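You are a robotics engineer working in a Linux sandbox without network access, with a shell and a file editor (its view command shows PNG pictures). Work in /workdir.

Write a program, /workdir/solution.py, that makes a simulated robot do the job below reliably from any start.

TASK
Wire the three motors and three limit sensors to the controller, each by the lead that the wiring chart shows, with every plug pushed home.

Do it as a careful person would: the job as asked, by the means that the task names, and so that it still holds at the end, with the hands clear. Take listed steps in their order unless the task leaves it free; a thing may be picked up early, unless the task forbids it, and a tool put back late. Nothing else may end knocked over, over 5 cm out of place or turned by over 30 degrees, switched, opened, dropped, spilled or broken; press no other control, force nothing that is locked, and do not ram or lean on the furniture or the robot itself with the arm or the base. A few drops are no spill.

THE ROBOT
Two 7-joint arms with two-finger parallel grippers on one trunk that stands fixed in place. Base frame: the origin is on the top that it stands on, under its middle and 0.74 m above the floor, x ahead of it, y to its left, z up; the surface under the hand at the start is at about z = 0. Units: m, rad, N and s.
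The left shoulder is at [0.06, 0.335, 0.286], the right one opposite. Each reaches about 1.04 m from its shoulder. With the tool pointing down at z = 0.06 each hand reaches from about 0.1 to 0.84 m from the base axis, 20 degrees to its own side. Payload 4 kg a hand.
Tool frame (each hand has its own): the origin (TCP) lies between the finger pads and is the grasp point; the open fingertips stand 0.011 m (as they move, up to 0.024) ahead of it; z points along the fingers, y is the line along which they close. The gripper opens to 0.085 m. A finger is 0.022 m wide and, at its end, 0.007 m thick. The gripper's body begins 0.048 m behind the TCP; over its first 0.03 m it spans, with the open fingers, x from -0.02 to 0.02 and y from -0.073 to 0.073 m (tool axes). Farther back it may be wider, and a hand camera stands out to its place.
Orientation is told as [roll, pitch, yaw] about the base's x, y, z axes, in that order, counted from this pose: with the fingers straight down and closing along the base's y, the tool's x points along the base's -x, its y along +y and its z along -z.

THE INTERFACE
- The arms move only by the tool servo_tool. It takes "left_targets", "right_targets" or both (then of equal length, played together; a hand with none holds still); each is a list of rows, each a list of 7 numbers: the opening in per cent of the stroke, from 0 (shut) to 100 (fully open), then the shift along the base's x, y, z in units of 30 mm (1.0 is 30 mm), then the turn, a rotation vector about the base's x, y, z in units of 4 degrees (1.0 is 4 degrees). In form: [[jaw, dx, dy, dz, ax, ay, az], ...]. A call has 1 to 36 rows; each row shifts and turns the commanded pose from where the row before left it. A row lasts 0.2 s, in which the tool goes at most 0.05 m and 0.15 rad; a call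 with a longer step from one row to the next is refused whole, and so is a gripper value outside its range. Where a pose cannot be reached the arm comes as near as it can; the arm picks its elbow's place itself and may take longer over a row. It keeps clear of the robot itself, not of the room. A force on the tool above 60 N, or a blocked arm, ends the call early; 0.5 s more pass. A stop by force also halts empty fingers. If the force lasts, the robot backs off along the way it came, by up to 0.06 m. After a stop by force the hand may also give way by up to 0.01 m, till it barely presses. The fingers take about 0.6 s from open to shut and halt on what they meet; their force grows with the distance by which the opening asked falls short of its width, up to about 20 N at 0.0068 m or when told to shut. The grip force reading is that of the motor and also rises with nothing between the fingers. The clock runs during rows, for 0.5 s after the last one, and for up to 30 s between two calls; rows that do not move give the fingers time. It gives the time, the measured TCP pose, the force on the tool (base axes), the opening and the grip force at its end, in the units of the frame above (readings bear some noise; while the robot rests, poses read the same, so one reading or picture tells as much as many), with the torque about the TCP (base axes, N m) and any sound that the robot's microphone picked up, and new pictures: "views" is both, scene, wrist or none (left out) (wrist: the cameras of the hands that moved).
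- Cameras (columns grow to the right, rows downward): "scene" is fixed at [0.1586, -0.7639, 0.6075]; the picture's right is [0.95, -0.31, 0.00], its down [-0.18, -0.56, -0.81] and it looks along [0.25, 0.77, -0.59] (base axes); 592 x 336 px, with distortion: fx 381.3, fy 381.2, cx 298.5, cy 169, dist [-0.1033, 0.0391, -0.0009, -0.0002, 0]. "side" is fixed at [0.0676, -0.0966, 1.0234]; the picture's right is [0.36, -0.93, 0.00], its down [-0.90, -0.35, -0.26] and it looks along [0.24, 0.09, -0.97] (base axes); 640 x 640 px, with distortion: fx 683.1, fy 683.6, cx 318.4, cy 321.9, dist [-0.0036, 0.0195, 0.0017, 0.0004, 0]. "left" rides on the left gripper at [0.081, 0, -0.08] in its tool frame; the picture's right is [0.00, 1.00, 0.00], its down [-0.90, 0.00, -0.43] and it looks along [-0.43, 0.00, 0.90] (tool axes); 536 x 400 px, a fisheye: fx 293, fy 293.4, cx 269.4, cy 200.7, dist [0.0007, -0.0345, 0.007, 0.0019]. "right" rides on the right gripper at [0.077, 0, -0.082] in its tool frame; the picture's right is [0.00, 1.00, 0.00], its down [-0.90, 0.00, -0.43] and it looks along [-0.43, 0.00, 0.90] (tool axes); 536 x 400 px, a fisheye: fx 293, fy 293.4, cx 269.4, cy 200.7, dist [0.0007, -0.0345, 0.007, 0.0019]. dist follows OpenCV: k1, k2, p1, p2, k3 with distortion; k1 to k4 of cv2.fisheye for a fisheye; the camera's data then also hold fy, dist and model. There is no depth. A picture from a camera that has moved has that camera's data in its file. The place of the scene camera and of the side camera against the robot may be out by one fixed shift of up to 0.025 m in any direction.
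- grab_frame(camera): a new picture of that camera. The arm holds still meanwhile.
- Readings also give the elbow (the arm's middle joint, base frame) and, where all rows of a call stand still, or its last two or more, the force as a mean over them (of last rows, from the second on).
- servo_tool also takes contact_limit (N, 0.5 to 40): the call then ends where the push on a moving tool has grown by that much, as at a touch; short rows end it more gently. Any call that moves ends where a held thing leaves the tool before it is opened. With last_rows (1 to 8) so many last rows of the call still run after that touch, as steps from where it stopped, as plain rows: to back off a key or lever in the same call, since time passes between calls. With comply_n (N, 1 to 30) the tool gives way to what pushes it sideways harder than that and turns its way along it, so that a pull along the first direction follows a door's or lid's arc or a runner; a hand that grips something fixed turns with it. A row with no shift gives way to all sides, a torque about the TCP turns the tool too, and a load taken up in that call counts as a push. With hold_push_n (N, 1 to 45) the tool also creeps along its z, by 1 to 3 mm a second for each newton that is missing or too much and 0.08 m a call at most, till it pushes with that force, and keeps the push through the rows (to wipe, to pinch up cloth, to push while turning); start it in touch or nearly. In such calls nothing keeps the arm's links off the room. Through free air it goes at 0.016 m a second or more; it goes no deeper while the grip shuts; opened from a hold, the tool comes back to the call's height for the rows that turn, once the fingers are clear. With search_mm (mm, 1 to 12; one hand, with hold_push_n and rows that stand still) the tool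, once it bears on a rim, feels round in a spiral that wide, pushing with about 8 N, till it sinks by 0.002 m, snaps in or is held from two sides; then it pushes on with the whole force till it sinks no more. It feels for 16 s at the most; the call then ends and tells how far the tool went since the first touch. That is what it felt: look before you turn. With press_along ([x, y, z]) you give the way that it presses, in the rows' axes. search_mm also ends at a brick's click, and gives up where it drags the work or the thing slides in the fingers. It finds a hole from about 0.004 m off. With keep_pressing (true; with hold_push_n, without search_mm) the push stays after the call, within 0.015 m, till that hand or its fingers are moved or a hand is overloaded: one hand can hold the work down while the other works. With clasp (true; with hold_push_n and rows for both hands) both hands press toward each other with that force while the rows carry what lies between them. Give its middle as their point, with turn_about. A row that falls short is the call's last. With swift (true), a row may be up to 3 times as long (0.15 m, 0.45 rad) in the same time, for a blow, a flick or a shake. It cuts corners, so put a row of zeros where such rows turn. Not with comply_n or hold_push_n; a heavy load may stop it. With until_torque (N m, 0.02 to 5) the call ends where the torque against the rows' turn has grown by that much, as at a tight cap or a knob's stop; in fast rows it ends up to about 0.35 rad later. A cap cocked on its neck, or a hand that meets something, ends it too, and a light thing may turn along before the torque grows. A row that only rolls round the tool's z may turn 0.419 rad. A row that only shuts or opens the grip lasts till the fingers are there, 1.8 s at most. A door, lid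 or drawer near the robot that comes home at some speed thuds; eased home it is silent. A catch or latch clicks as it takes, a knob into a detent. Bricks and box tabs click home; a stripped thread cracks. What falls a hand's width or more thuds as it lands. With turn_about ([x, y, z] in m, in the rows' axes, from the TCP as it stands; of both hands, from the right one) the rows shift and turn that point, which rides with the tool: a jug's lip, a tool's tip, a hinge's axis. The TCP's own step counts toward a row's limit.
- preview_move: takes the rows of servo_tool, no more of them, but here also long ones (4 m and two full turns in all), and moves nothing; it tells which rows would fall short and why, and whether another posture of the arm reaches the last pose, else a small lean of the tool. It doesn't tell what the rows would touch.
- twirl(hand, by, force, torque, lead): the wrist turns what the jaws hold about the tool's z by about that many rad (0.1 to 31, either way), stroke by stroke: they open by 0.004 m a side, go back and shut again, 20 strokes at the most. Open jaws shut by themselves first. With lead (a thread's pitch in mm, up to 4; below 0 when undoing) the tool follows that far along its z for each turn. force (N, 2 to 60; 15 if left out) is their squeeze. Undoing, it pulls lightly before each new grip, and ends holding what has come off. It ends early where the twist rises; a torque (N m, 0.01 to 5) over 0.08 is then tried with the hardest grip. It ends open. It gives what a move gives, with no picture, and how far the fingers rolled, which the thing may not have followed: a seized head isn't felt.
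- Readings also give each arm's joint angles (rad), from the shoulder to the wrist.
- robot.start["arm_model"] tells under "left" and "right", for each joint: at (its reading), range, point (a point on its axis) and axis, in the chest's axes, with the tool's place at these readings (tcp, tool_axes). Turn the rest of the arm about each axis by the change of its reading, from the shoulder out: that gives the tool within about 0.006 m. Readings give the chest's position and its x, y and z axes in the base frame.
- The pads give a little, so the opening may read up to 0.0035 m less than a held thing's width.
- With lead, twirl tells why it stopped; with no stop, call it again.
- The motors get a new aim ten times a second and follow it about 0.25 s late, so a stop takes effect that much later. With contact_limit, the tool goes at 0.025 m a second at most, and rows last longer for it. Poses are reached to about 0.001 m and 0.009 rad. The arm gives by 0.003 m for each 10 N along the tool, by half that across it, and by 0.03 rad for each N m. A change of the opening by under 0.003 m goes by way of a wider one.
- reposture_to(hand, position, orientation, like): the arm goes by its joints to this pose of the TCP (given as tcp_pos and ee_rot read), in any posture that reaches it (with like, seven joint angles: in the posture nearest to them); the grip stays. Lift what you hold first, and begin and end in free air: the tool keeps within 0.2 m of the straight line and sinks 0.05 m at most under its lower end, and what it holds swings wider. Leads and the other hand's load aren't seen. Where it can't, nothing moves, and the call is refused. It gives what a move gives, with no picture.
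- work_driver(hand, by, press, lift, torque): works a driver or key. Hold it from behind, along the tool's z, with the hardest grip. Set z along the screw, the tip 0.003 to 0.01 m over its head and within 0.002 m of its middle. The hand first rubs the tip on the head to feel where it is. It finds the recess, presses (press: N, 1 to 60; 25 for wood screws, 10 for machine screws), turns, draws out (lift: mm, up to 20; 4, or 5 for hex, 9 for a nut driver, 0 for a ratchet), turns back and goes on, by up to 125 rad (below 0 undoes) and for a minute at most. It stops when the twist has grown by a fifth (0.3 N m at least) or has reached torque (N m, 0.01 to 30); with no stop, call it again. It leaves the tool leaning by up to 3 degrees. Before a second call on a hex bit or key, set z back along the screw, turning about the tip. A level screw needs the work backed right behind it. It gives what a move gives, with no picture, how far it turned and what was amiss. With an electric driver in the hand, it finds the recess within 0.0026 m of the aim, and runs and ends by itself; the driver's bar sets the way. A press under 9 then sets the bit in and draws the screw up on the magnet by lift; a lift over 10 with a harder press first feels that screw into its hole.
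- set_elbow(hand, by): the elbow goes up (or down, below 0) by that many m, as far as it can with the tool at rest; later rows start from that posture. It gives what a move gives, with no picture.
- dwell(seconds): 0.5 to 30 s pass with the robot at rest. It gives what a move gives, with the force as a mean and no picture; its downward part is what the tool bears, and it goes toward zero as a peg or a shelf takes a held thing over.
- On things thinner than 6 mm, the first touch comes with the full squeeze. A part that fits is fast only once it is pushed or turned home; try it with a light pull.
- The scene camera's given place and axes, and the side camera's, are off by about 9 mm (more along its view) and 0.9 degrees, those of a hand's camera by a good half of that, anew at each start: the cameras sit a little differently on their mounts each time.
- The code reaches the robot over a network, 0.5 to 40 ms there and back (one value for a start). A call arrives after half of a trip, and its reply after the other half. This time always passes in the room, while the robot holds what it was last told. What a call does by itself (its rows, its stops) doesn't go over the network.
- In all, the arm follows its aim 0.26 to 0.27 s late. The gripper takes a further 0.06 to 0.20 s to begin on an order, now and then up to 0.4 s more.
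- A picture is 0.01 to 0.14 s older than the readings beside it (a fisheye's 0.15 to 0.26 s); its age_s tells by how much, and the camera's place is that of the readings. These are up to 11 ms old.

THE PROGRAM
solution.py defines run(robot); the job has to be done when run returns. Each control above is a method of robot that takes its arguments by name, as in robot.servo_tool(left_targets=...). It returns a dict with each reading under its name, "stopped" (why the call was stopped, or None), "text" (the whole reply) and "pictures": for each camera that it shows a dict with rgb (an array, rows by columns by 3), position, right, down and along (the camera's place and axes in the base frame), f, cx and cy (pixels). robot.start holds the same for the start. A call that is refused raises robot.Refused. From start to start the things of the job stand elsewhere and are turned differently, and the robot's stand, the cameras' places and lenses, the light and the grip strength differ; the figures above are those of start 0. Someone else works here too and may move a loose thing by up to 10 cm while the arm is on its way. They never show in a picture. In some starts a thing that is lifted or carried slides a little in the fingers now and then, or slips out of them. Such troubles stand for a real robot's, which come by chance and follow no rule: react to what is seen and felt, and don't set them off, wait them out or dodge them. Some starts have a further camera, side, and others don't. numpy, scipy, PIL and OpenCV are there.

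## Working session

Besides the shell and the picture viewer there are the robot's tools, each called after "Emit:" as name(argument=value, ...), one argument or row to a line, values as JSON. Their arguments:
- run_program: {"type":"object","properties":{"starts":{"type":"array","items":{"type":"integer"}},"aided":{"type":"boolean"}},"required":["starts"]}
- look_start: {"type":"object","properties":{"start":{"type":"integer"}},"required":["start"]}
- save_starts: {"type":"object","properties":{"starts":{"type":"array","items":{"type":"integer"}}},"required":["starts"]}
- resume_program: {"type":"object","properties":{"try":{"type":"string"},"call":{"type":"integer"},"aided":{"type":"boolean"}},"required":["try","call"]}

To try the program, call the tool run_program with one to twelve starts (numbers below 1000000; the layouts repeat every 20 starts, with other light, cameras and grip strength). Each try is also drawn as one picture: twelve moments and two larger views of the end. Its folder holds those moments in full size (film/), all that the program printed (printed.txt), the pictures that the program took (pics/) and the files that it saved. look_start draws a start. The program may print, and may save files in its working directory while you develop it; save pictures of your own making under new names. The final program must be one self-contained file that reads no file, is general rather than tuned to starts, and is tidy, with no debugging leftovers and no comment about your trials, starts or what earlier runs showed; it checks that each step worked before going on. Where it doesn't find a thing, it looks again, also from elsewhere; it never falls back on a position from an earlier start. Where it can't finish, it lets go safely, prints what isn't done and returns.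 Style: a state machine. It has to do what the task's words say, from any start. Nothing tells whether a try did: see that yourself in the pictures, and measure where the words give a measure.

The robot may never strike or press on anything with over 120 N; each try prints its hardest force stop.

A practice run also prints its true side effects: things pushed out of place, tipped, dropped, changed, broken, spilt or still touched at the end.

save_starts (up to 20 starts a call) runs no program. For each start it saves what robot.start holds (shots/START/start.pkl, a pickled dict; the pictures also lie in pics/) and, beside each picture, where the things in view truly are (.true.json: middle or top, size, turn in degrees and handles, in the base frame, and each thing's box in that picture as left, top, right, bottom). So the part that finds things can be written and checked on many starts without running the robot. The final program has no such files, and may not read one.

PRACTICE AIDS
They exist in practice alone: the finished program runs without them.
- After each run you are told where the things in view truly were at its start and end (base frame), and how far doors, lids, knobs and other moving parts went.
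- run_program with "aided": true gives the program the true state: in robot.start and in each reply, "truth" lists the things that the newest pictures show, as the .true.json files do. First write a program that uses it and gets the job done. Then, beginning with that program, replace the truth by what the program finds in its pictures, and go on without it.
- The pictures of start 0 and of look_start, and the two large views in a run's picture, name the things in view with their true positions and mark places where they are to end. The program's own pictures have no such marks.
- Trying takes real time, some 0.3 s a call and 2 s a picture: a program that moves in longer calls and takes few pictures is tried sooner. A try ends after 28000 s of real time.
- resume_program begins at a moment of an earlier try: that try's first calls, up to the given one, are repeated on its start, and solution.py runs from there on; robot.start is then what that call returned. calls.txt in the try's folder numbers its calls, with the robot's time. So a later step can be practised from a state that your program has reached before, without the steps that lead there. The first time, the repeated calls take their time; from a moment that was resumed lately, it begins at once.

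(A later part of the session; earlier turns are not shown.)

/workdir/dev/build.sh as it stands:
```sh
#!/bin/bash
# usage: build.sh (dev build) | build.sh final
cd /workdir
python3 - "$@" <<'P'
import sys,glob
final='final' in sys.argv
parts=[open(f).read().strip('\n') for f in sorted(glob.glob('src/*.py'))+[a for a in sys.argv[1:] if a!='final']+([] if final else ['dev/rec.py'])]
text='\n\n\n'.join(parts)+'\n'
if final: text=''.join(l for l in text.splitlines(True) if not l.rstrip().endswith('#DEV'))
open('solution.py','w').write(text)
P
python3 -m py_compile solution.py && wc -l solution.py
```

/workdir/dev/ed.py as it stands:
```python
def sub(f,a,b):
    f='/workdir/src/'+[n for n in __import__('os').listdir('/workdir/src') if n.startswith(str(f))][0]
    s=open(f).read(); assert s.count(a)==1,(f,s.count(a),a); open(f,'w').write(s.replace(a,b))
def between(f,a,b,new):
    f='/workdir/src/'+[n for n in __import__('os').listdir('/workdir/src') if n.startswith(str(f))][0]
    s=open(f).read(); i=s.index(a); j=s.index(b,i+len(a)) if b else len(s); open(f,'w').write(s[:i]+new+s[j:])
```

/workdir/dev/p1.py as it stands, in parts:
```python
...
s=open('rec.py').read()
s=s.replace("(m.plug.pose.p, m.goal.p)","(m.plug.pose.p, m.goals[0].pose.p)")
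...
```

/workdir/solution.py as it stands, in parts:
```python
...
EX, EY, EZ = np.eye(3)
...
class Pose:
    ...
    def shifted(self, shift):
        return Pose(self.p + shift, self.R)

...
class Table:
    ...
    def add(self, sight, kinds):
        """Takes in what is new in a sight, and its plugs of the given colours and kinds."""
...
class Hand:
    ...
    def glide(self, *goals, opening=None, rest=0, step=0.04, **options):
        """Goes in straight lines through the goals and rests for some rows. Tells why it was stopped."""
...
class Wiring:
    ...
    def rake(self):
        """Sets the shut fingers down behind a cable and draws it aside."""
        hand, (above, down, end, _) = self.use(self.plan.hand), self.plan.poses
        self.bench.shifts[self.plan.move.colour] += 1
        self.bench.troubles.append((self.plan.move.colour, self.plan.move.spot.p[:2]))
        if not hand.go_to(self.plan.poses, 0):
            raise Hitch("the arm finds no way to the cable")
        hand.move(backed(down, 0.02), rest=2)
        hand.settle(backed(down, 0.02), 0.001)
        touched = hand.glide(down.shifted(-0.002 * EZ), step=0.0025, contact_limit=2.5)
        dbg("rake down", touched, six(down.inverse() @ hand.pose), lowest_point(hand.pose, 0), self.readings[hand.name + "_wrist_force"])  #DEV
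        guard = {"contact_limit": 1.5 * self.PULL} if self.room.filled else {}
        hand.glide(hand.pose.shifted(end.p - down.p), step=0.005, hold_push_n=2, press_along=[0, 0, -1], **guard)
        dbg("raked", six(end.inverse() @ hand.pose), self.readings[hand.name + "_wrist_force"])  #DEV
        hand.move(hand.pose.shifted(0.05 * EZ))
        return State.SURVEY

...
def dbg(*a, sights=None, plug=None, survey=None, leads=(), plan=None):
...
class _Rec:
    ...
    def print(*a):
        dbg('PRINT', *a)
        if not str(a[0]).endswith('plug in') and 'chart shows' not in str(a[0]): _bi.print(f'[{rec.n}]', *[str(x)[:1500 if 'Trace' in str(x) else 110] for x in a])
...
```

Emit:
run_program(
  starts=[309,287,305,304,310],
)

```text
start 309: the program ran to its end; ended at 355 s after 101 calls; force stops 0; side effects: none; picture: runs/034_start309/film.png
truly, at the start (base frame, m): green lead middle [0.386, 0.074, 0.005]; green plug middle [0.368, 0.274, 0.008], turned 5.0 degrees; green plug middle [0.408, -0.125, 0.009], turned -172.0 degrees; red lead middle [0.194, -0.001, 0.004]; red plug middle [0.17, 0.198, 0.008], turned 7.0 degrees; red plug middle [0.217, -0.2, 0.008], turned -173.0 degrees; blue lead middle [0.389, -0.051, 0.005]; blue plug middle [0.436, 0.14, 0.008], turned -1.0 degrees; blue plug middle [0.303, -0.231, 0.008], turned 154.0 degrees; purple lead middle [0.314, -0.032, 0.003]; purple plug middle [0.267, 0.161, 0.007], turned 14.0 degrees; purple plug middle [0.368, -0.223, 0.007], turned -167.0 degrees; yellow lead middle [0.444, -0.164, 0.003]; yellow plug middle [0.447, 0.035, 0.007], turned -1.0 degrees; yellow plug middle [0.441, -0.363, 0.007], turned 179.0 degrees; white lead middle [0.364, -0.096, 0.003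]
truly, at the end (base frame, m): green lead middle [0.363, 0.139, 0.015]; green plug middle [0.46, 0.04, 0.032], turned -90.0 degrees; green plug middle [0.461, 0.237, 0.032], turned -90.0 degrees; red lead middle [0.192, -0.001, 0.004]; red plug middle [0.17, 0.198, 0.008], turned 7.0 degrees; red plug middle [0.216, -0.2, 0.008], turned -171.0 degrees; blue lead middle [0.319, -0.081, 0.005]; blue plug middle [0.407, 0.095, 0.008], turned -37.0 degrees; blue plug middle [0.289, -0.276, 0.008], turned 180.0 degrees; purple lead middle [0.285, -0.041, 0.003]; purple plug middle [0.264, 0.156, 0.007], turned 8.0 degrees; purple plug middle [0.337, -0.23, 0.007], turned -151.0 degrees; yellow lead middle [0.444, -0.164, 0.003]; yellow plug middle [0.447, 0.035, 0.007], turned -1.0 degrees; yellow plug middle [0.441, -0.363, 0.007], turned 179.0 degrees; white lead middle [0.31, -0.111, 0.003]
[58] TEST width green 18.9 HOIST 0
[89] TEST width green 17.9 CARRY 0
[101] Not done: X MOTOR (not seen to be home), Y MOTOR (no plug), Z MOTOR (no plug), MOTORS X (not seen to be home),
[101] sim 355 real 785 cpu 374

start 287: the program ran to its end; ended at 370 s after 115 calls; force stops 0; side effects: none; picture: runs/034_start287/film.png
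truly, at the start (base frame, m): green lead middle [0.372, 0.486, 0.005]; green plug middle [0.352, 0.685, 0.008], turned 1.0 degrees; green plug middle [0.397, 0.288, 0.008], turned -175.0 degrees; red lead middle [0.195, 0.498, 0.005]; red plug middle [0.202, 0.699, 0.008], turned -1.0 degrees; red plug middle [0.171, 0.3, 0.008], turned 170.0 degrees; blue lead middle [0.234, 0.403, 0.005]; blue plug middle [0.285, 0.597, 0.008], turned -14.0 degrees; blue plug middle [0.176, 0.211, 0.008], turned 163.0 degrees; purple lead middle [0.29, 0.272, 0.003]; purple plug middle [0.276, 0.471, 0.007], turned 4.0 degrees; purple plug middle [0.305, 0.074, 0.007], turned -176.0 degrees; yellow lead middle [0.368, 0.383, 0.003]; yellow plug middle [0.399, 0.578, 0.007], turned -3.0 degrees; yellow plug middle [0.361, 0.188, 0.007], turned -169.0 degrees; white lead middle [0.199, 0.348, 0.003]
truly, at the end (base frame, m): green lead middle [0.372, 0.486, 0.005]; green plug middle [0.352, 0.685, 0.008], turned 1.0 degrees; green plug middle [0.397, 0.288, 0.008], turned -175.0 degrees; red lead middle [0.198, 0.498, 0.005]; red plug middle [0.202, 0.699, 0.008], turned 0.0 degrees; red plug middle [0.174, 0.3, 0.008], turned 166.0 degrees; blue lead middle [0.307, 0.48, 0.016]; blue plug middle [0.411, 0.555, 0.032], turned -90.0 degrees; blue plug middle [0.41, 0.41, 0.031], turned -90.0 degrees; purple lead middle [0.301, 0.274, 0.003]; purple plug middle [0.282, 0.471, 0.007], turned 5.0 degrees; purple plug middle [0.303, 0.077, 0.007], turned 165.0 degrees; yellow lead middle [0.368, 0.383, 0.003]; yellow plug middle [0.399, 0.578, 0.007], turned -3.0 degrees; yellow plug middle [0.361, 0.188, 0.007], turned -169.0 degrees; white lead middle [0.231, 0.324, 0.003]
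[70] TEST width blue 17.9 HOIST 0
[103] TEST width blue 18.1 CARRY 0
[115] Not done: X MOTOR (no plug), Y MOTOR (no plug), Z MOTOR (not seen to be home), MOTORS X (no plug), MOTORS Y (n
[115] sim 370 real 544 cpu 155

start 305: the program ran to its end; ended at 411 s after 122 calls; force stops 0; side effects: none; picture: runs/034_start305/film.png
truly, at the start (base frame, m): green lead middle [0.33, 0.332, 0.004]; green plug middle [0.334, 0.533, 0.008], turned -1.0 degrees; green plug middle [0.326, 0.132, 0.008], turned 179.0 degrees; red lead middle [0.223, 0.355, 0.006]; red plug middle [0.273, 0.549, 0.008], turned -12.0 degrees; red plug middle [0.154, 0.167, 0.008], turned 156.0 degrees; blue lead middle [0.199, 0.21, 0.004]; blue plug middle [0.208, 0.41, 0.008], turned -2.0 degrees; blue plug middle [0.184, 0.01, 0.008], turned 175.0 degrees; purple lead middle [0.407, 0.026, 0.003]; purple plug middle [0.397, 0.225, 0.007], turned 3.0 degrees; purple plug middle [0.418, -0.172, 0.007], turned -177.0 degrees; yellow lead middle [0.346, 0.136, 0.003]; yellow plug middle [0.347, 0.335, 0.007], turned 0.0 degrees; yellow plug middle [0.345, -0.063, 0.007], turned 180.0 degrees; white lead middle [0.176, 0.122, 0.003]
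truly, at the end (base frame, m): green lead middle [0.313, 0.388, 0.017]; green plug middle [0.411, 0.29, 0.032], turned -90.0 degrees; green plug middle [0.41, 0.486, 0.032], turned -89.0 degrees; red lead middle [0.235, 0.342, 0.006]; red plug middle [0.273, 0.537, 0.008], turned -3.0 degrees; red plug middle [0.156, 0.159, 0.008], turned 149.0 degrees; blue lead middle [0.215, 0.171, 0.004]; blue plug middle [0.22, 0.37, 0.008], turned 5.0 degrees; blue plug middle [0.221, -0.028, 0.008], turned -169.0 degrees; purple lead middle [0.407, 0.026, 0.003]; purple plug middle [0.397, 0.225, 0.007], turned 3.0 degrees; purple plug middle [0.418, -0.172, 0.007], turned -177.0 degrees; yellow lead middle [0.255, 0.127, 0.003]; yellow plug middle [0.3, 0.302, 0.007], turned -40.0 degrees; yellow plug middle [0.327, -0.046, 0.007], turned -143.0 degrees; white lead middle [0.176, 0.122, 0.003]
[79] TEST width green 18.9 HOIST 0
[109] TEST width green 18.0 CARRY 0
[122] Not done: X MOTOR (not seen to be home), Y MOTOR (no plug), Z MOTOR (no plug), MOTORS X (not seen to be home),
[122] sim 411 real 647 cpu 203

start 304: the program ran to its end; ended at 484 s after 165 calls; force stops 0; side effects: none; picture: runs/034_start304/film.png
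truly, at the start (base frame, m): green lead middle [0.434, 0.046, 0.004]; green plug middle [0.424, 0.246, 0.008], turned 3.0 degrees; green plug middle [0.444, -0.155, 0.008], turned -177.0 degrees; red lead middle [0.23, 0.026, 0.004]; red plug middle [0.236, 0.226, 0.008], turned -2.0 degrees; red plug middle [0.224, -0.175, 0.008], turned 178.0 degrees; blue lead middle [0.312, 0.082, 0.005]; blue plug middle [0.322, 0.282, 0.008], turned -1.0 degrees; blue plug middle [0.291, -0.117, 0.008], turned 173.0 degrees; purple lead middle [0.337, -0.025, 0.004]; purple plug middle [0.353, 0.171, 0.007], turned 3.0 degrees; purple plug middle [0.328, -0.221, 0.007], turned -170.0 degrees; yellow lead middle [0.39, -0.104, 0.003]; yellow plug middle [0.338, 0.087, 0.007], turned 17.0 degrees; yellow plug middle [0.44, -0.297, 0.007], turned -166.0 degrees; white lead middle [0.314, -0.043, 0.003]
truly, at the end (base frame, m): green lead middle [0.434, 0.046, 0.004]; green plug middle [0.424, 0.246, 0.008], turned 3.0 degrees; green plug middle [0.444, -0.155, 0.008], turned -177.0 degrees; red lead middle [0.198, 0.032, 0.004]; red plug middle [0.234, 0.226, 0.008], turned -18.0 degrees; red plug middle [0.221, -0.164, 0.008], turned -165.0 degrees; blue lead middle [0.357, 0.033, 0.016]; blue plug middle [0.46, -0.04, 0.032], turned -90.0 degrees; blue plug middle [0.46, 0.105, 0.032], turned -90.0 degrees; purple lead middle [0.242, 0.011, 0.004]; purple plug middle [0.336, 0.151, 0.007], turned -65.0 degrees; purple plug middle [0.298, -0.156, 0.007], turned -139.0 degrees; yellow lead middle [0.259, -0.048, 0.003]; yellow plug middle [0.257, 0.128, 0.007], turned -31.0 degrees; yellow plug middle [0.372, -0.2, 0.007], turned -136.0 degrees; white lead middle [0.234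, -0.028, 0.003]
[58] TEST width blue 17.9 HOIST 0
[88] GRASP: the blue plug has something in the fingers' way
[99] GRASP: the blue plug has something in the fingers' way
[114] TEST width blue 18.0 UNPLUG 0
[114] Z MOTOR: the blue lead is unplugged, to be laid anew
[150] TEST width blue 18.1 CARRY 0
[165] Not done: X MOTOR (no plug), Y MOTOR (no plug), Z MOTOR (not seen to be home), MOTORS X (no plug), MOTORS Y (n
[165] sim 484 real 942 cpu 401

start 310: the program ran to its end; ended at 479 s after 163 calls; force stops 0; side effects: none; picture: runs/034_start310/film.png
truly, at the start (base frame, m): green lead middle [0.321, 0.345, 0.007]; green plug middle [0.205, 0.503, 0.011], turned 47.0 degrees; green plug middle [0.384, 0.158, 0.008], turned -169.0 degrees; red lead middle [0.157, 0.419, 0.004]; red plug middle [0.165, 0.619, 0.008], turned -2.0 degrees; red plug middle [0.148, 0.218, 0.008], turned 178.0 degrees; blue lead middle [0.285, 0.482, 0.004]; blue plug middle [0.322, 0.679, 0.008], turned -8.0 degrees; blue plug middle [0.251, 0.285, 0.008], turned 173.0 degrees; purple lead middle [0.312, 0.232, 0.004]; purple plug middle [0.344, 0.426, 0.007], turned -17.0 degrees; purple plug middle [0.318, 0.035, 0.007], turned -174.0 degrees; yellow lead middle [0.349, 0.335, 0.003]; yellow plug middle [0.352, 0.532, 0.007], turned 6.0 degrees; yellow plug middle [0.34, 0.137, 0.007], turned -178.0 degrees; white lead middle [0.209, 0.338, 0.003]
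truly, at the end (base frame, m): green lead middle [0.313, 0.536, 0.019]; green plug middle [0.411, 0.44, 0.032], turned 90.0 degrees; green plug middle [0.411, 0.637, 0.032], turned 90.0 degrees; red lead middle [0.155, 0.419, 0.004]; red plug middle [0.165, 0.619, 0.008], turned -2.0 degrees; red plug middle [0.135, 0.219, 0.008], turned 172.0 degrees; blue lead middle [0.314, 0.515, 0.004]; blue plug middle [0.352, 0.706, 0.008], turned 4.0 degrees; blue plug middle [0.216, 0.343, 0.008], turned 142.0 degrees; purple lead middle [0.27, 0.37, 0.009]; purple plug middle [0.3, 0.305, 0.007], turned 153.0 degrees; purple plug middle [0.252, 0.229, 0.007], turned -175.0 degrees; yellow lead middle [0.255, 0.315, 0.003]; yellow plug middle [0.354, 0.483, 0.007], turned -34.0 degrees; yellow plug middle [0.231, 0.129, 0.007], turned -166.0 degrees; white lead middle [0.252, 0.419, 0.003]
[65] TEST width green 15.9 HOIST -55
[81] The green plug lies on its side, and has to be tipped over.
[84] TEST width green 60.0 SURVEY 0
[95] TEST width green 15.9 HOIST -55
[117] TEST width green 19.6 HOIST 0
[150] TEST width green 17.9 CARRY 0
[163] Not done: X MOTOR (not seen to be home), Y MOTOR (no plug), Z MOTOR (no plug), MOTORS X (not seen to be home),
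[163] sim 479 real 614 cpu 137
```

```bash
cd /workdir; cat src/30_plugs.py src/40_leads.py src/50_arm.py
```

```text
# ---------------------------------------------------------------- seeing plugs

def tint_strength(rgb, colour):
    """About 1 where white-balanced values have this colour, else 0."""
    hue, saturation = TINTS[colour]
    phases = (hue - np.array([0, 120, 240])) * DEG
    tint = rgb @ np.cos(phases) - 1.5 * abs(rgb @ np.sin(phases))
    return (tint / (0.7 * saturation * (rgb.max(-1) + 0.1))).clip(0, 1.2).astype(np.float32)


def read_chart(view, room):
    """The colours of the chart's six lines from the top down; None where they are not clear."""
    rows, up = 30, np.array([np.sin(CHART_LEAN), 0, np.cos(CHART_LEAN)])
    corner = np.array([room.face + CHART_FOOT, room.middle + 0.2, 0]) + (CHART_TOP_LINE + CHART_PITCH / 2) * up
    rgb = cv2.blur(view.sample(grid(corner, -0.002 * EY, -CHART_PITCH / rows * up, 200, 6 * rows)).astype(np.float32), (25, 1))
    hue, saturation, _ = cv2.split(cv2.cvtColor(rgb / (np.percentile(rgb, 85, axis=0) + 1).astype(np.float32), cv2.COLOR_RGB2HSV))
    tints = np.array([saturation * (1 - (wrap((hue - tint) * DEG) / (40 * DEG)) ** 2).clip(0) for tint, _ in TINTS.values()])
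    tints = maximum_filter1d(tints, 7, axis=1).reshape(len(TINTS), 6, -1)
    scores = np.concatenate([tints, [0.24 - tints.max(0)]])         # colour, line, place of reading
    orders = scores.argmax(0)
    complete = (np.sort(orders, axis=0) == np.arange(6)[:, None]).all(0)
    readings = Counter(map(tuple, orders[:, complete].T)).most_common(1)
    if not readings or readings[0][1] < max(40, 0.8 * complete.sum()):
        return None
    return [COLOURS[i] for i in readings[0][0]]


class Sight:
    """A view with its colours measured against the table's grey."""

    def __init__(self, view, room):
        self.view, self.room = view, room
        points = view.on_level(grid([20, 10], np.array([8, 0]), np.array([0, 8]), 62, 28), 0.0)
        on_table = (points[..., 0] < room.face - 0.01) & (points[..., 1] < room.edge)
        samples = view.rgb[10:234:8, 20:516:8][on_table if on_table.sum() > 100 else ...].reshape(-1, 3)
        self.rgb = (cv2.GaussianBlur(view.rgb.astype(np.float32), (0, 0), 0.6) / np.median(samples, axis=0)).astype(np.float32)
        self.maps = {"black": -np.log(self.rgb.max(-1) + 0.1) / 0.6, "white": np.log(self.rgb.min(-1) + 0.1) / 0.45}
        self.saturation = np.ptp(self.rgb, axis=-1) / (self.rgb.max(-1) + 0.1)

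    def strength(self, colour):
        """A map that rises by about 1 from the surroundings to a thing of this colour."""
        if colour not in self.maps:
            self.maps[colour] = tint_strength(self.rgb, colour)
        return self.maps[colour]

    def shows(self, points):
        """Which points are in the picture, and not behind the hand's own fingers."""
        pixels = self.view.project(points)
        across, down = np.moveaxis(pixels - self.view.centre, -1, 0)
        return self.view.inside(pixels) & (down < 29 + 0.6 * (abs(across) - 70).clip(0))

    def level(self, colour, points):
        """The colour's strength over a level grid of 2 mm, with the table at zero."""
        values = self.view.sample(points, self.strength(colour))
        if colour not in TINTS:
            bare = np.where(self.view.sample(points, self.saturation) < 0.12, values, np.median(values))
            values -= (cv2.medianBlur((bare * 40 + 128).clip(0, 255).astype(np.uint8), 41) - 128.0) / 40
            values *= 1.5
        return values * self.view.inside(self.view.project(points))

    def clutter(self, points, colours=COLOURS):
        """1 where leads lie on a level grid of 2 mm, else 0."""
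        levels = np.max([self.level(colour, points) for colour in colours], axis=0)
        return ((levels > 0.45) & (points[..., 0] < self.room.face - 0.005)).astype(np.float32)

    def contrast(self, colour, outline, places, axes, reach):
        """How well the outline of a plug fits at each of many poses, from about 0 to 1."""
        points, normals, weights, on_boot = outline
        reach = max(reach, 1.1 * norm(places[0] - self.view.pose.p) / self.view.focal[0])
        sides = np.vstack([points - reach * normals, points + reach * normals])
        world = places[:, None] + sides @ axes.swapaxes(1, 2)
        values = np.where(np.r_[on_boot, on_boot], self.view.sample(world, self.strength("black")),
                          self.view.sample(world, self.strength(colour)))
        return np.tanh(1.2 * (values[:, :len(points)] - values[:, len(points):])).clip(-0.3) @ weights


def plug_outline(kind, eye):
    """Points, outward normals, weights and boot marks on a plug's outline, seen from a place in its frame."""
    bevel = 0.001
    half = np.array([BODY_LENGTH, kind.width, kind.height]) / 2 - bevel
    found = []
    for along, shares in ((0, (-0.8, -0.4, 0, 0.4, 0.8)), (1, (-0.85, 0.85)), (2, (-0.5, 0.5))):
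        i, j = (along + 1) % 3, (along + 2) % 3
        for a, b, share in product((-1, 1), (-1, 1), shares):
            point = np.zeros(3)
            point[[along, i, j]] = half[[along, i, j]] * [share, a, b]
            ray = unit(eye - point)
            if (a * ray[i] > 0) != (b * ray[j] > 0):
                normal = np.cross(np.eye(3)[along], ray)
                length = norm(normal) * 2 * half[along] / len(shares)
                normal = unit(normal) * np.sign(a * normal[i] + b * normal[j])
                found.append((point + bevel * normal, normal, length, False))
    rear = -BODY_LENGTH / 2
    ray = unit(eye - rear * EX)
    side = unit(np.cross(EX, ray))
    facing, forward = np.cross(side, EX), np.cross(ray, side)
    hidden = max(ray[0] / max(ray @ facing, 0.1), 0) * kind.height / 2
    for share, sign in product((0.2, 0.5, 0.8), (-1, 1)):
        if share * BOOT_LENGTH > hidden:
            radius = np.interp(share, [0, 1], BOOT_WIDTHS) / 2
            found.append(((rear - share * BOOT_LENGTH) * EX + sign * radius * side, sign * side, 0.004, True))
    found.append(((rear - BOOT_LENGTH) * EX + kind.cable / 2 * facing, -forward, 0.01, True))
    found.append((rear * EX + (kind.height / 2 if hidden else BOOT_WIDTHS[0] / 2) * facing, forward, 0.012, True))
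    points, normals, weights, on_boot = map(np.array, zip(*found))
    return points, normals, weights / weights.sum(), on_boot


def fit_plug(sights, colour, kind, guess, spread, doubt=None, rounds=9):
    """The pose near a guess at which a plug fits the sights best, and how well it does.

    Spread gives the range of the search in the plug's x, y, z, roll, pitch and yaw; doubt, how far
    each may well be from the guess.
    """
    random, spread = np.random.default_rng(0), np.array(spread, float)
    doubt = np.maximum(10 * spread if doubt is None else doubt, 1e-6)

    def poses(offsets):
        return guess.p + offsets[:, :3] @ guess.R.T, guess.R @ from_rotvec(offsets[:, 3:])

    def scores(offsets, reach):
        places, axes = poses(offsets)
        return np.mean([sight.contrast(colour, plug_outline(kind, (sight.view.pose.p - places[0]) @ axes[0]),
                                       places, axes, reach) for sight in sights], axis=0)
    mean, scatter = np.zeros(6), np.diag(spread)
    for reach in np.geomspace(0.0025, 0.0005, rounds):
        offsets = mean + random.normal(size=(400, len(scatter))) @ scatter
        offsets[0] = mean
        best = offsets[np.argsort(0.01 * np.sum((offsets / doubt) ** 2, -1) - scores(offsets, reach))[:30]]
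        scatter = np.linalg.qr(best - (mean + best.mean(0)) / 2, mode="r") * 1.15 / np.sqrt(len(best))
        mean = best.mean(0)
    places, axes = poses(mean[None])
    return Pose(places[0], axes[0]), scores(mean[None], 0.0012)[0]


def find_plugs(sight, colour, kind, low, high):
    """Plugs of one colour that lie between two corners on the table: (score, pose), best first."""
    step, z = 0.002, kind.height / 2
    columns, rows = ((np.array(high) - low) / step + 1).astype(int)
    points = grid([*low, z], step * EX, step * EY, columns, rows)
    solid = cv2.erode(sight.level(colour, points), cv2.getStructuringElement(cv2.MORPH_ELLIPSE, (5, 5)))
    solid = cv2.GaussianBlur(solid.clip(0), (0, 0), 2)
    peaks = np.argwhere((solid == cv2.dilate(solid, np.ones((13, 13)))) & (solid > 0.1))
    shifts = grid([-0.009, -0.009, 0], 0.003 * EX, 0.003 * EY, 7, 7).reshape(-1, 3)
    found = []
    for row, column in sorted(peaks, key=lambda peak: -solid[tuple(peak)])[:7]:
        trials = []
        for axes in turn(2, np.arange(0, 360, 15) * DEG):
            places = points[row, column] + shifts
            outline = plug_outline(kind, (sight.view.pose.p - points[row, column]) @ axes)
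            scores = sight.contrast(colour, outline, places, np.tile(axes, (len(places), 1, 1)), 0.0025)
            trials.append((scores.max(), Pose(places[scores.argmax()], axes)))
        guess = max(trials, key=lambda trial: trial[0])[1]
        pose, score = fit_plug([sight], colour, kind, guess, [0.002, 0.002, 0, 0, 0, 0.1], rounds=5)
        found.append((score, pose))
    found.sort(key=lambda plug: -plug[0])
    return [(score, pose) for i, (score, pose) in enumerate(found)
            if all(norm(pose.p - other.p) > 0.013 for _, other in found[:i])]


# ---------------------------------------------------------------- tracing leads

Plug = namedtuple("Plug", "colour kind pose")
# A lead's line of points (x, y) runs from end to end, and starts at a socket if it is in one. Its
# plugs are the loose ones seen at the two ends; its covers, the colours of leads that lie on it.
Lead = namedtuple("Lead", "colour kind line plugs covers")


def heading(v):
    return np.arctan2(v[..., 1], v[..., 0])


def arc_lengths(line):
    return np.r_[0, np.cumsum(norm(np.diff(line, axis=0)))]


def nearest(points, others):
    """The distance from each of the points to the nearest of the others."""
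    return cKDTree(others).query(points)[0] if len(others) else np.full(np.shape(points)[:-1], np.inf)


class Table:
    """The leads' colours on the table in front of the devices, gathered from one sight or more."""
    STEP, SHAPE = 0.002, (466, 225)
    CLEAR = 0.5         # the score of a plug that is clearly seen

    def __init__(self, sight):
        self.room, self.overview = sight.room, sight
        self.low = np.array([self.room.face - 0.452, self.room.middle - 0.47])
        self.points = grid([*self.low, 0.005], self.STEP * EX, self.STEP * EY, *self.SHAPE[::-1])
        self.seen = np.zeros(self.SHAPE, bool)
        self.levels = {name: np.zeros(self.SHAPE) for name in (*COLOURS, "black")}
        self.plugs = {colour: [] for colour in COLOURS}
        cells = np.arange(self.seen.size).reshape(self.SHAPE)
        self.links = np.hstack([[a.ravel(), b.ravel()] for a, b in (
            (cells[1:], cells[:-1]), (cells[:, 1:], cells[:, :-1]),
            (cells[1:, 1:], cells[:-1, :-1]), (cells[1:, :-1], cells[:-1, 1:]))])

    def add(self, sight, kinds):
        """Takes in what is new in a sight, and its plugs of the given colours and kinds."""
        fresh = sight.shows(self.points) & ~self.seen
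        self.seen |= fresh
        for name, level in self.levels.items():
            level[fresh] = sight.level(name, self.points)[fresh].clip(0, 1)
        for colour, kind in kinds.items():
            found = find_plugs(sight, colour, kind, self.low, self.points[-1, -1, :2])
            self.plugs[colour] += [(score, pose) for score, pose in found if sight.shows(pose.p)]

    def cells(self, points):
        columns, rows = np.rint((np.asarray(points)[..., :2] - self.low) / self.STEP).astype(int).T
        return np.ravel_multi_index((rows, columns), self.SHAPE, mode="clip")

    def trace(self, colour, start, goals):
        """Follows a cable from a point: its line, and which of the goals (score, pose) it ends at, or None.

        A plug that is clearly seen is taken for the end even where the line cuts across a loop to get there.
        """
        places, anything = self.points[..., :2].reshape(-1, 2), np.max(list(self.levels.values()), axis=0)
        toll = (1 + 3 * (1 - self.levels[colour] / 0.7).clip(0) + 12 * (1 - anything / 0.6).clip(0)).ravel()
        (a, b), first = self.links, self.cells(start)
        graph = csr_matrix((norm(places[a] - places[b]) * (toll[a] + toll[b]) / 2, (a, b)), (len(toll),) * 2)
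        costs, before = dijkstra(graph, directed=False, indices=first, return_predecessors=True)
        before[first] = first
        lengths, hop = norm(places - places[before]), before
        for _ in range(9):
            lengths, hop = lengths + lengths[hop], hop[hop]
        gains = lengths - 0.25 * costs          # grows along the colour, and falls over the bare table
        gains[lengths > CABLE_LENGTH + 0.13] = -np.inf
        ends = [self.cells(pose.p) for _, pose in goals]
        found = next((i for i, (score, _) in enumerate(goals) if gains[ends[i]] > gains.max() - 0.06
                      or (score > self.CLEAR and gains[ends[i]] > 0.03)), None)
        path = [gains.argmax() if found is None else ends[found]]
        while path[-1] != first:
            path.append(before[path[-1]])
        return places[path[::-1] + path[:1]], found

    def lead(self, colour, kind, seats):
        """The lead of a colour, which has plugs in these seats; None where it is not seen."""
        view = self.overview.view
        boots = [(0, Pose(view.on_level(view.project(seat.apply(-(BODY_LENGTH / 2 + BOOT_LENGTH) * EX)), 0.005), seat.R)) for seat in seats]
        if len(boots) == 2:
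            return Lead(colour, kind, self.trace(colour, boots[0][1].p, boots[1:])[0], (None, None), set())
        seen = [(score, pose) for score, pose in sorted(self.plugs[colour], key=lambda plug: -plug[0])
                if score > 0.2 and all(norm(np.cross(seat.p - pose.p, unit(view.pose.p - pose.p))) > 0.018 for seat in seats)]
        for first in boots or seen[:3]:
            others = [plug for plug in seen if norm(plug[1].p - first[1].p) > 0.03]
            line, found = self.trace(colour, first[1].p, others)
            length = arc_lengths(line)[-1]
            if boots or length > (0.06 if first[0] > self.CLEAR else 0.2):
                ends = ((first, line), ((0, None) if found is None else others[found], line[::-1]))
                plugs = [Plug(colour, kind, self.outward(pose, points))
                         if score > (0.25 if length > 0.35 else 0.45) else None for (score, pose), points in ends]
                return Lead(colour, kind, line, plugs, set())
        return None

    @staticmethod
    def outward(pose, line):
        """A plug's pose with its tip away from the line that starts at it."""
        backward = (line[:13][-1] - line[0]) @ pose.R[:2, 0] > 0
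        return Pose(pose.p, turn(2, np.pi * backward) @ pose.R)

    def leads(self, kinds, seats):
        """The leads that are seen, by colour. Where two cross, the colour of the lower one breaks off."""
        def hidden(lead, other):
            cells = self.cells(lead.line[nearest(lead.line, other.line) < 0.011])
            return (self.levels[other.colour] - self.levels[lead.colour]).ravel()[cells].max(initial=0)
        leads = list(filter(None, (self.lead(colour, kind, seats[colour]) for colour, kind in kinds.items())))
        for lead, other in permutations(leads, 2):
            if hidden(lead, other) > np.clip(hidden(other, lead), 0.2, 0.6):
                lead.covers.add(other.colour)
        return {lead.colour: lead for lead in leads}

    def shows_plug(self, colour, seat):
        """Whether the overview has this colour on top of a seat."""
        top = seat.apply(grid([-0.012, -0.003, 0.007], 0.003 * EX, 0.002 * EY, 6, 4))
        return self.overview.view.sample(top, self.overview.strength(colour)).mean() > 0.45
# ---------------------------------------------------------------- the arms and the room

def hand_outline(opening):
    """Points on the fingers and their links, in the tool frame."""
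    heights, known = [0.0, 0.016, 0.032, 0.039, 0.046, 0.054, 0.062, 0.072, 0.083, 0.094], [0, 0.032, 0.046, 0.072, 0.094]
    half_x = np.interp(heights, [0.03, 0.05, 0.07], [FINGER_WIDTH / 2, 0.014, 0.02])
    half_y = np.interp(heights, known, np.array([FINGER_THICKNESS, 0.015, 0.032, 0.057, 0.064])
                       + np.array([1, 1, 1, 0.15, 0.15]) * opening / 2)
    return np.array([[i * x, j * y, FINGERTIP - h] for x, y, h in zip(half_x, half_y, heights)
                     for i in (-1, 0, 1) for j in (-1, 0, 1)])


def zyz_angles(R):
    """Both sets of z-y-z angles of rotation matrices: (2, n, 3)."""
    first = np.stack([np.arctan2(R[:, 1, 2], R[:, 0, 2]), np.arccos(np.clip(R[:, 2, 2], -1, 1)),
                      np.arctan2(R[:, 2, 1], -R[:, 2, 0])], -1)
    return np.array([first, first * [1, -1, 1] + [np.pi, 0, np.pi]])


def steps(start, goals, shift=0.04, angle=0.13):
    """Poses at short steps along straight lines through the goals."""
    poses = []
    for goal in goals:
        d, w = goal.p - start.p, rotvec(goal.R @ start.R.T)
        count = int(max(norm(d) / shift, norm(w) / angle)) + 1
        poses += [Pose(start.p + d * k / count, from_rotvec(w * k / count) @ start.R) for k in range(1, count + 1)]
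        start = goal
    return poses


class Arm:
    """The kinematics of one arm, for many postures at once."""
    # Balls (x, y, z, radius in the tool frame) round the gripper's body, the wrist and the cameras.
    HAND_BALLS = np.array([[0, 0, -0.1, 0.045], [0, 0, -0.16, 0.052], [0, 0, -0.23, 0.06],
                           [0.08, 0, -0.09, 0.028], [0.055, 0, -0.16, 0.048]])
    UPPER_ARM, FOREARM = ((0.35, 0.05), (0.7, 0.058), (1.0, 0.072)), ((0.35, 0.055), (0.7, 0.055), (1.0, 0.065))

    def __init__(self, model, chest):
        self.at, self.limits = np.array(model["at"]), np.array(model["range"]).T
        self.points, self.axes = chest.apply(model["point"]), unit(np.array(model["axis"]) @ chest.R.T)
        self.crosses = np.array([np.cross(np.eye(3), axis) for axis in self.axes])
        self.tool = chest @ Pose(model["tcp"], np.array(model["tool_axes"]).T)
        points, axes, tcp, self.upright_tool = self.chain(np.zeros(7))
        self.signs = np.sign(axes[np.arange(7), [2, 1] * 3 + [2]])
        self.shoulder = points[1]
        self.lengths = np.diff([points[1, 2], points[3, 2], points[5, 2], tcp[2]])

    def chain(self, q):
        """The joints' points and axes and the tool's place and axes."""
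        R, shift, points, axes = np.broadcast_to(np.eye(3), q.shape[:-1] + (3, 3)), 0.0, [], []
        for i, cross in enumerate(self.crosses):
            points.append(R @ self.points[i] + shift)
            axes.append(R @ self.axes[i])
            angle = (q[..., i] - self.at[i])[..., None, None]
            R = R @ (np.eye(3) + np.sin(angle) * cross + (1 - np.cos(angle)) * (cross @ cross))
            shift = points[-1] - R @ self.points[i]
        return np.stack(points, -2), np.stack(axes, -2), R @ self.tool.p + shift, R @ self.tool.R

    def follow(self, q, poses):
        """The postures that the servo's least joint motion leads to: (poses, n, 7)."""
        track = []
        for pose in poses:
            points, axes, tcp, R = self.chain(q)
            jacobian = np.concatenate([np.cross(axes, tcp[:, None] - points), axes], -1)
            error = np.concatenate([pose.p - tcp, rotvec(pose.R @ R.swapaxes(1, 2))], -1)[..., None]
            q = q + (jacobian @ np.linalg.solve(jacobian.swapaxes(1, 2) @ jacobian + 1e-5 * np.eye(6), error))[..., 0]
            track.append(q)
        return np.array(track)

    def reaches(self, pose):
        """Whether the wrist is neither too near to the shoulder nor too far from it."""
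        upper, fore, hand = self.lengths
        span = norm(pose.p - hand * pose.R[:, 2] - self.shoulder)
        return np.sqrt(upper ** 2 + fore ** 2 + 2 * upper * fore * np.cos(self.limits[1, 3] - 0.06)) < span < upper + fore - 0.02

    def postures(self, pose):
        """Postures that reach a pose, with the elbow at many places above the arm."""
        if not self.reaches(pose):
            return np.zeros((0, 7))
        upper, fore, hand = self.lengths
        span = pose.p - hand * pose.R[:, 2] - self.shoulder
        along = (upper ** 2 - fore ** 2 + span @ span) / (2 * norm(span))
        side = unit(np.cross(span, EZ))
        swivel = np.arange(-85, 90, 10)[:, None] * DEG
        elbow = along * unit(span) + np.sqrt(upper ** 2 - along ** 2) * (
            np.cos(swivel) * np.cross(side, unit(span)) + np.sin(swivel) * side)
        a, b = unit(elbow), unit(span - elbow)
        hinge = unit(np.cross(a, b))
        shoulders = zyz_angles(np.stack([np.cross(hinge, a), hinge, a], -1))
        wrists = zyz_angles(np.stack([np.cross(hinge, b), hinge, b], 1) @ pose.R @ self.upright_tool.T)
        bend = np.arccos(np.sum(a * b, -1))[:, None]
        q = np.concatenate([np.hstack([s, bend, w]) for s in shoulders for w in wrists]) * self.signs
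        q = wrap(self.follow(wrap(q), [pose] * 3)[-1])
        return q[self.slack(q) > 0]

    def slack(self, q):
        """How far the joints are from their ends, less a margin."""
        return (np.minimum(q - self.limits[0], self.limits[1] - q) * [1, 1, 1, 3, 1, 1, 1]).min(-1) - 0.1

    def sway(self, q):
        """How far the balls may stray from their foreseen places. The servo swings the elbow, most where the wrist is straight."""
        shares = [f for f, _ in self.UPPER_ARM] + [1 - f for f, _ in self.FOREARM] + [0] * len(self.HAND_BALLS)
        return (0.015 + 0.035 * ramp(abs(q[..., 5:6]), 0.9, 0.45)) * shares

    def balls(self, q):
        """Centres and radii of balls round the arm, and the tool's place and axes."""
        points, _, tcp, R = self.chain(q)
        shoulder, elbow, wrist = (points[..., i, :] for i in (1, 3, 5))
        centres = ([shoulder + f * (elbow - shoulder) for f, _ in self.UPPER_ARM]
                   + [elbow + f * (wrist - elbow) for f, _ in self.FOREARM]
                   + [tcp + R @ ball[:3] for ball in self.HAND_BALLS])
        radii = [r for _, r in self.UPPER_ARM + self.FOREARM] + list(self.HAND_BALLS[:, 3])
        return np.stack(centres, -2), np.array(radii), tcp, R


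class Room:
    """The things that the hands and arms keep clear of, as boxes."""

    def __init__(self, face, middle, edge, columns):
        self.face, self.middle, self.edge, self.columns = face, middle, edge, columns       # the arms stand on these
        self.row = Pose([face, middle, SOCKET_HEIGHT], np.eye(3))
        right, left = middle + np.array(ROW_SPAN)
        far = 9.0
        self.boxes = np.array([
            [[face, right, -far], [face + DEVICE_DEPTH, left, DEVICE_HEIGHT]],
            [[face + 0.016, right, -far], [face + DEVICE_DEPTH, left, 0.105]],     # shafts and plungers
            [[face + 0.075, -far, -far], [far, left, 0.1]],                        # the chart's foot
            [[face + 0.12, -far, -far], [far, left, 0.3]],
            [[face + 0.25, -far, -far], [far, far, far]],                          # the walls
            [[-far, edge, -far], [far, far, far]],
            [[0.08, -far, -far], [far, right - 0.09, 0.04]],                       # other work on the table
            [[face + 0.03, -far, -far], [far, right - 0.07, 0.3]],
            [[-0.06, -0.04, -far], [0.06, 0.04, 1.1]],                             # the robot's mast
        ])
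        self.filled = set()     # the sockets with a plug in them

    def distance(self, points):
        plugs = [[[self.face - 0.045, self.middle + s.offset - 0.009, -1], [self.face, self.middle + s.offset + 0.009, 0.041]]
                 for s in self.filled]
        boxes = np.concatenate([self.boxes, np.reshape(plugs, (-1, 2, 3))])
        beyond = np.maximum(boxes[:, 0] - points[..., None, :], points[..., None, :] - boxes[:, 1])
        return (norm(np.maximum(beyond, 0)) + np.minimum(beyond.max(-1), 0)).min(-1)

    def hand_gap(self, tcp, R, opening):
        """The room left round the fingers and their links."""
        return self.distance(tcp[..., None, :] + hand_outline(opening) @ R.swapaxes(-1, -2)).min(-1)
```

```bash
cd /workdir; dev/build.sh final; python3 - <<'P'
import ast,re,collections
src=open('/workdir/solution.py').read(); t=ast.parse(src)
words=collections.Counter(re.findall(r'[A-Za-z_]\w*',src))
defs=set()
for n in ast.walk(t):
    if isinstance(n,(ast.FunctionDef,ast.ClassDef)): defs.add(n.name)
    if isinstance(n,ast.Name) and isinstance(n.ctx,ast.Store): defs.add(n.id)
    if isinstance(n,ast.Attribute) and isinstance(n.ctx,ast.Store): defs.add(n.attr)
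    if isinstance(n,ast.alias): defs.add(n.asname or n.name)
print('once:',[d for d in defs if words[d]<2])
# locals assigned but never read, unused args
for f in ast.walk(t):
    if isinstance(f,ast.FunctionDef):
        st={n.id for n in ast.walk(f) if isinstance(n,ast.Name) and isinstance(n.ctx,ast.Store)}|{a.arg for a in f.args.args}
        ld={n.id for n in ast.walk(f) if isinstance(n,ast.Name) and isinstance(n.ctx,ast.Load)}
        u=st-ld-{'_','self'}
        if u: print(f.name,u)
print(max(map(len,src.splitlines())), sum(len(l)>130 for l in src.splitlines()), sum(len(l)>120 for l in src.splitlines()))
P
grep -n -i -E "dbg|DEV\b|open\(|pickle|start [0-9]|trial|run [0-9]|TEST" solution.py
```

```text
1871 solution.py
once: ['release', 'rake', '__matmul__', 'insert', 'recover', 'find_devices', 'hoist', 'put_down', 'press_again', 'choose', 'carry', 'approach', 'push_home', 'verify']
rake {'above', 'touched'}
146 18 55
439:        trials = []
444:            trials.append((scores.max(), Pose(places[scores.argmax()], axes)))
445:        guess = max(trials, key=lambda trial: trial[0])[1]
```

```bash
cd /workdir/dev; python3 - <<'P'
from ed import *
sub('80','hand, (above, down, end, _) = self.use','hand, (_, down, end, _) = self.use')
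sub('80','        touched = hand.glide(down.shifted(-0.002 * EZ), step=0.0025, contact_limit=2.5)\n        dbg("rake down", touched, ','        hand.glide(down.shifted(-0.002 * EZ), step=0.0025, contact_limit=2.5)\n        dbg("rake down", self.readings["stopped"], ')
f='/workdir/src/30_plugs.py'; s=open(f).read(); open(f,'w').write(s.replace('trials','candidates').replace('lambda trial: trial[0]','lambda candidate: candidate[0]'))
P
cd ..; dev/build.sh final; awk 'length>125 {print FILENAME":"FNR": "$0}' solution.py | cut -d: -f2-
```

```text
1871 solution.py
308:     rgb = cv2.blur(view.sample(grid(corner, -0.002 * EY, -CHART_PITCH / rows * up, 200, 6 * rows)).astype(np.float32), (25, 1))
309:     hue, saturation, _ = cv2.split(cv2.cvtColor(rgb / (np.percentile(rgb, 85, axis=0) + 1).astype(np.float32), cv2.COLOR_RGB2HSV))
329:         self.rgb = (cv2.GaussianBlur(view.rgb.astype(np.float32), (0, 0), 0.6) / np.median(samples, axis=0)).astype(np.float32)
532:         boots = [(0, Pose(view.on_level(view.project(seat.apply(-(BODY_LENGTH / 2 + BOOT_LENGTH) * EX)), 0.005), seat.R)) for seat in seats]
536:                 if score > 0.2 and all(norm(np.cross(seat.p - pose.p, unit(view.pose.p - pose.p))) > 0.018 for seat in seats)]
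644:         return np.sqrt(upper ** 2 + fore ** 2 + 2 * upper * fore * np.cos(self.limits[1, 3] - 0.06)) < span < upper + fore - 0.02
671:         """How far the balls may stray from their foreseen places. The servo swings the elbow, most where the wrist is straight."""
708:         plugs = [[[self.face - 0.045, self.middle + s.offset - 0.009, -1], [self.face, self.middle + s.offset + 0.009, 0.041]]
817:         return np.minimum.reduce([to_other, to_column, to_room, to_wall]), np.minimum(self.room.hand_gap(tcp, R, opening), to_tail)
837:             cost[fit] = np.where(gap > 0, 0.6 / (slack[fit] + 0.1) + 0.1 / (abs(gap) + 0.02) + 4 * ramp(bend[fit], 0.4, 0.15), np.inf)
881:             via = start + self.random.uniform(0.1, 0.9, (500, 1)) * (goal - start) + spread * self.random.normal(size=(500, 7))
884:             via = via[(np.minimum(*self.gaps(via, STROKE)) > 0.02) & (tcp[:, 2] > 0.12) & (R[:, 2, 2] < (-0.75 if self.holds else 1))]
1004:         """The shares of the fingers' way that are taken by cables (right, left), by other plugs, and by things on the plug."""
1178:         return (300 * beyond.clip(0) + 10 * ramp(room.face - x, 0.06, 0.02) + 2 * ramp(nearest(places, room.columns), 0.22, 0.12)
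1180:                 + 2 * ramp(self.intrusion(self.wired(), places), -0.02, 0.01) + 4 * self.count_at(self.troubles, colour, places))
1208:             options = [Grasp(0, backed(hand_pose(spot, pose.yaw, tilt * DEG), FINGERTIP), 0.028) for tilt in (11, 22, 32, -15)]
1218:             cost = self.awkwardness(colour, tail[None])[0] + 3 * self.count_at(self.tails, colour, aim) + 0.02 * abs(angle - 65)
1220:                 cost += sum(toll for change, toll in ((0, 8), (-step, 3), (step, 2)) if not self.can_close(socket, angle + change, hands))
1231:                      + 3 * self.count_at(self.tails, colour, tails) + 60 * depths[[0, -1]].clip(0).sum(0) + 40 * depths.clip(0).max(0))
1241:         return cheapest(Goal(cost + 1.5 * abs(yaw), Pose([*place, self.kinds[colour].height / 2], attitude(held.yaw + yaw, 0, roll)), None, pivot)
1242:                         for (cost, place), yaw, roll in product(self.best_places(costs, 16), np.array([0, 35, -35, 70, -70]) * DEG, rolls))
1256:         points = [line[np.searchsorted(arcs[:-1], arc)] - min(arc, 0) * plug.pose.R[:2, 0] for arc in (free - 0.09) * np.array([1, 0.5, 0])]
1273:             met = sum((12 if self.filled(other) else 2) * ramp(self.to_cables([other], way).min(), 0.03, 0.012) for other in others)
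1281:         """The hand's poses that take a plug from a start to a goal and leave it there; none where the hand would not fit in."""
1285:         path = lay_path(goal.pivot, above) if move.summits else [] if move.source else carry_path(start, above, goal.pivot, self.room.face)
1289:         """A plan to make a move with one grasp, or None. At a summit the arm may change its posture, but not its wrist's side."""
1295:         lifts = [down + [hand.eased(pose @ hold) for pose in hoist_path(start.shifted(-0.025 * EX * bool(move.source)), summit)]
1300:             plan = Plan(move.cost + goal.cost + 0.5 * grasp.cost, hand, move._replace(goals=move.goals[index:]), grasp, down + delivery)
1314:                 if len(leans) == 12 or (best and move.cost + move.goals[0].cost + 0.5 * grasp.cost + extra > best.cost - 0.2):
1358:         plan = plug and self.plan_move(Move(0, plug, None, [self.closing(socket, plug.pose)], []), self.grasps.get(plug, []), hands)
1369:         """Starts on the lead whose loop will be least in the others' way. Leads that are stuck or would be buried are cleared first."""
1373:             return [lead for lead in loose if lead is not target and self.intrusion([target.colour], lead.line).max() > -0.02]
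1377:                 self.intrusion([target.colour, *self.wired()], plan.move.plug.pose.p[:2]) > -0.02 for plan in plans[lead.colour])]
1380:             return (8 * len(buried(target)) + 1.5 * len(crossed(target)) + sum(-1 if self.filled(cover) else 1 for cover in target.covers)
1492:         if not self.use(self.plan.hand).go_to([backed(grasp.pose, distance)] + self.plan.poses[1:], grasp.opening, self.plan.wrist):
1493:             plan = or_other_hand and self.bench.plan_move(self.plan.move, self.bench.grasps.get(self.plug, []), [self.hand.other])
1573:         pose, score = fit_plug([sight], colour, socket.kind, home, [0.003, 0.0006, 0, 0, 0, 0.01], [0.02, 0.001, 1, 1, 1, 0.02])
1603:                 poses = [hand_pose([room.face - back, y - 0.04 * side, 0.08 + 0.02 * abs(side)], side * turned * DEG, 12 * DEG)
1643:                                and table.shows_plug(bench.chart[socket.line], seat(room.row, socket)) != (socket in room.filled)]
1710:         for distance, spread in ((FAR_HOVER, [0.004, 0.004, 0, 0, 0, 0.1]), (NEAR_HOVER, [0.003, 0.003, 0.002, 0.05, 0.06, 0.08])):
1715:                 loose = fit_plug(sights, self.plug.colour, self.plug.kind, pose, [0.005, 0.005, 0.008, 0.2, 0.3, 0.15], rounds=12)
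1820:         """Straightens the plug about its tip and pushes, rocking it a little so that it cannot jam, till it sinks no more."""
```

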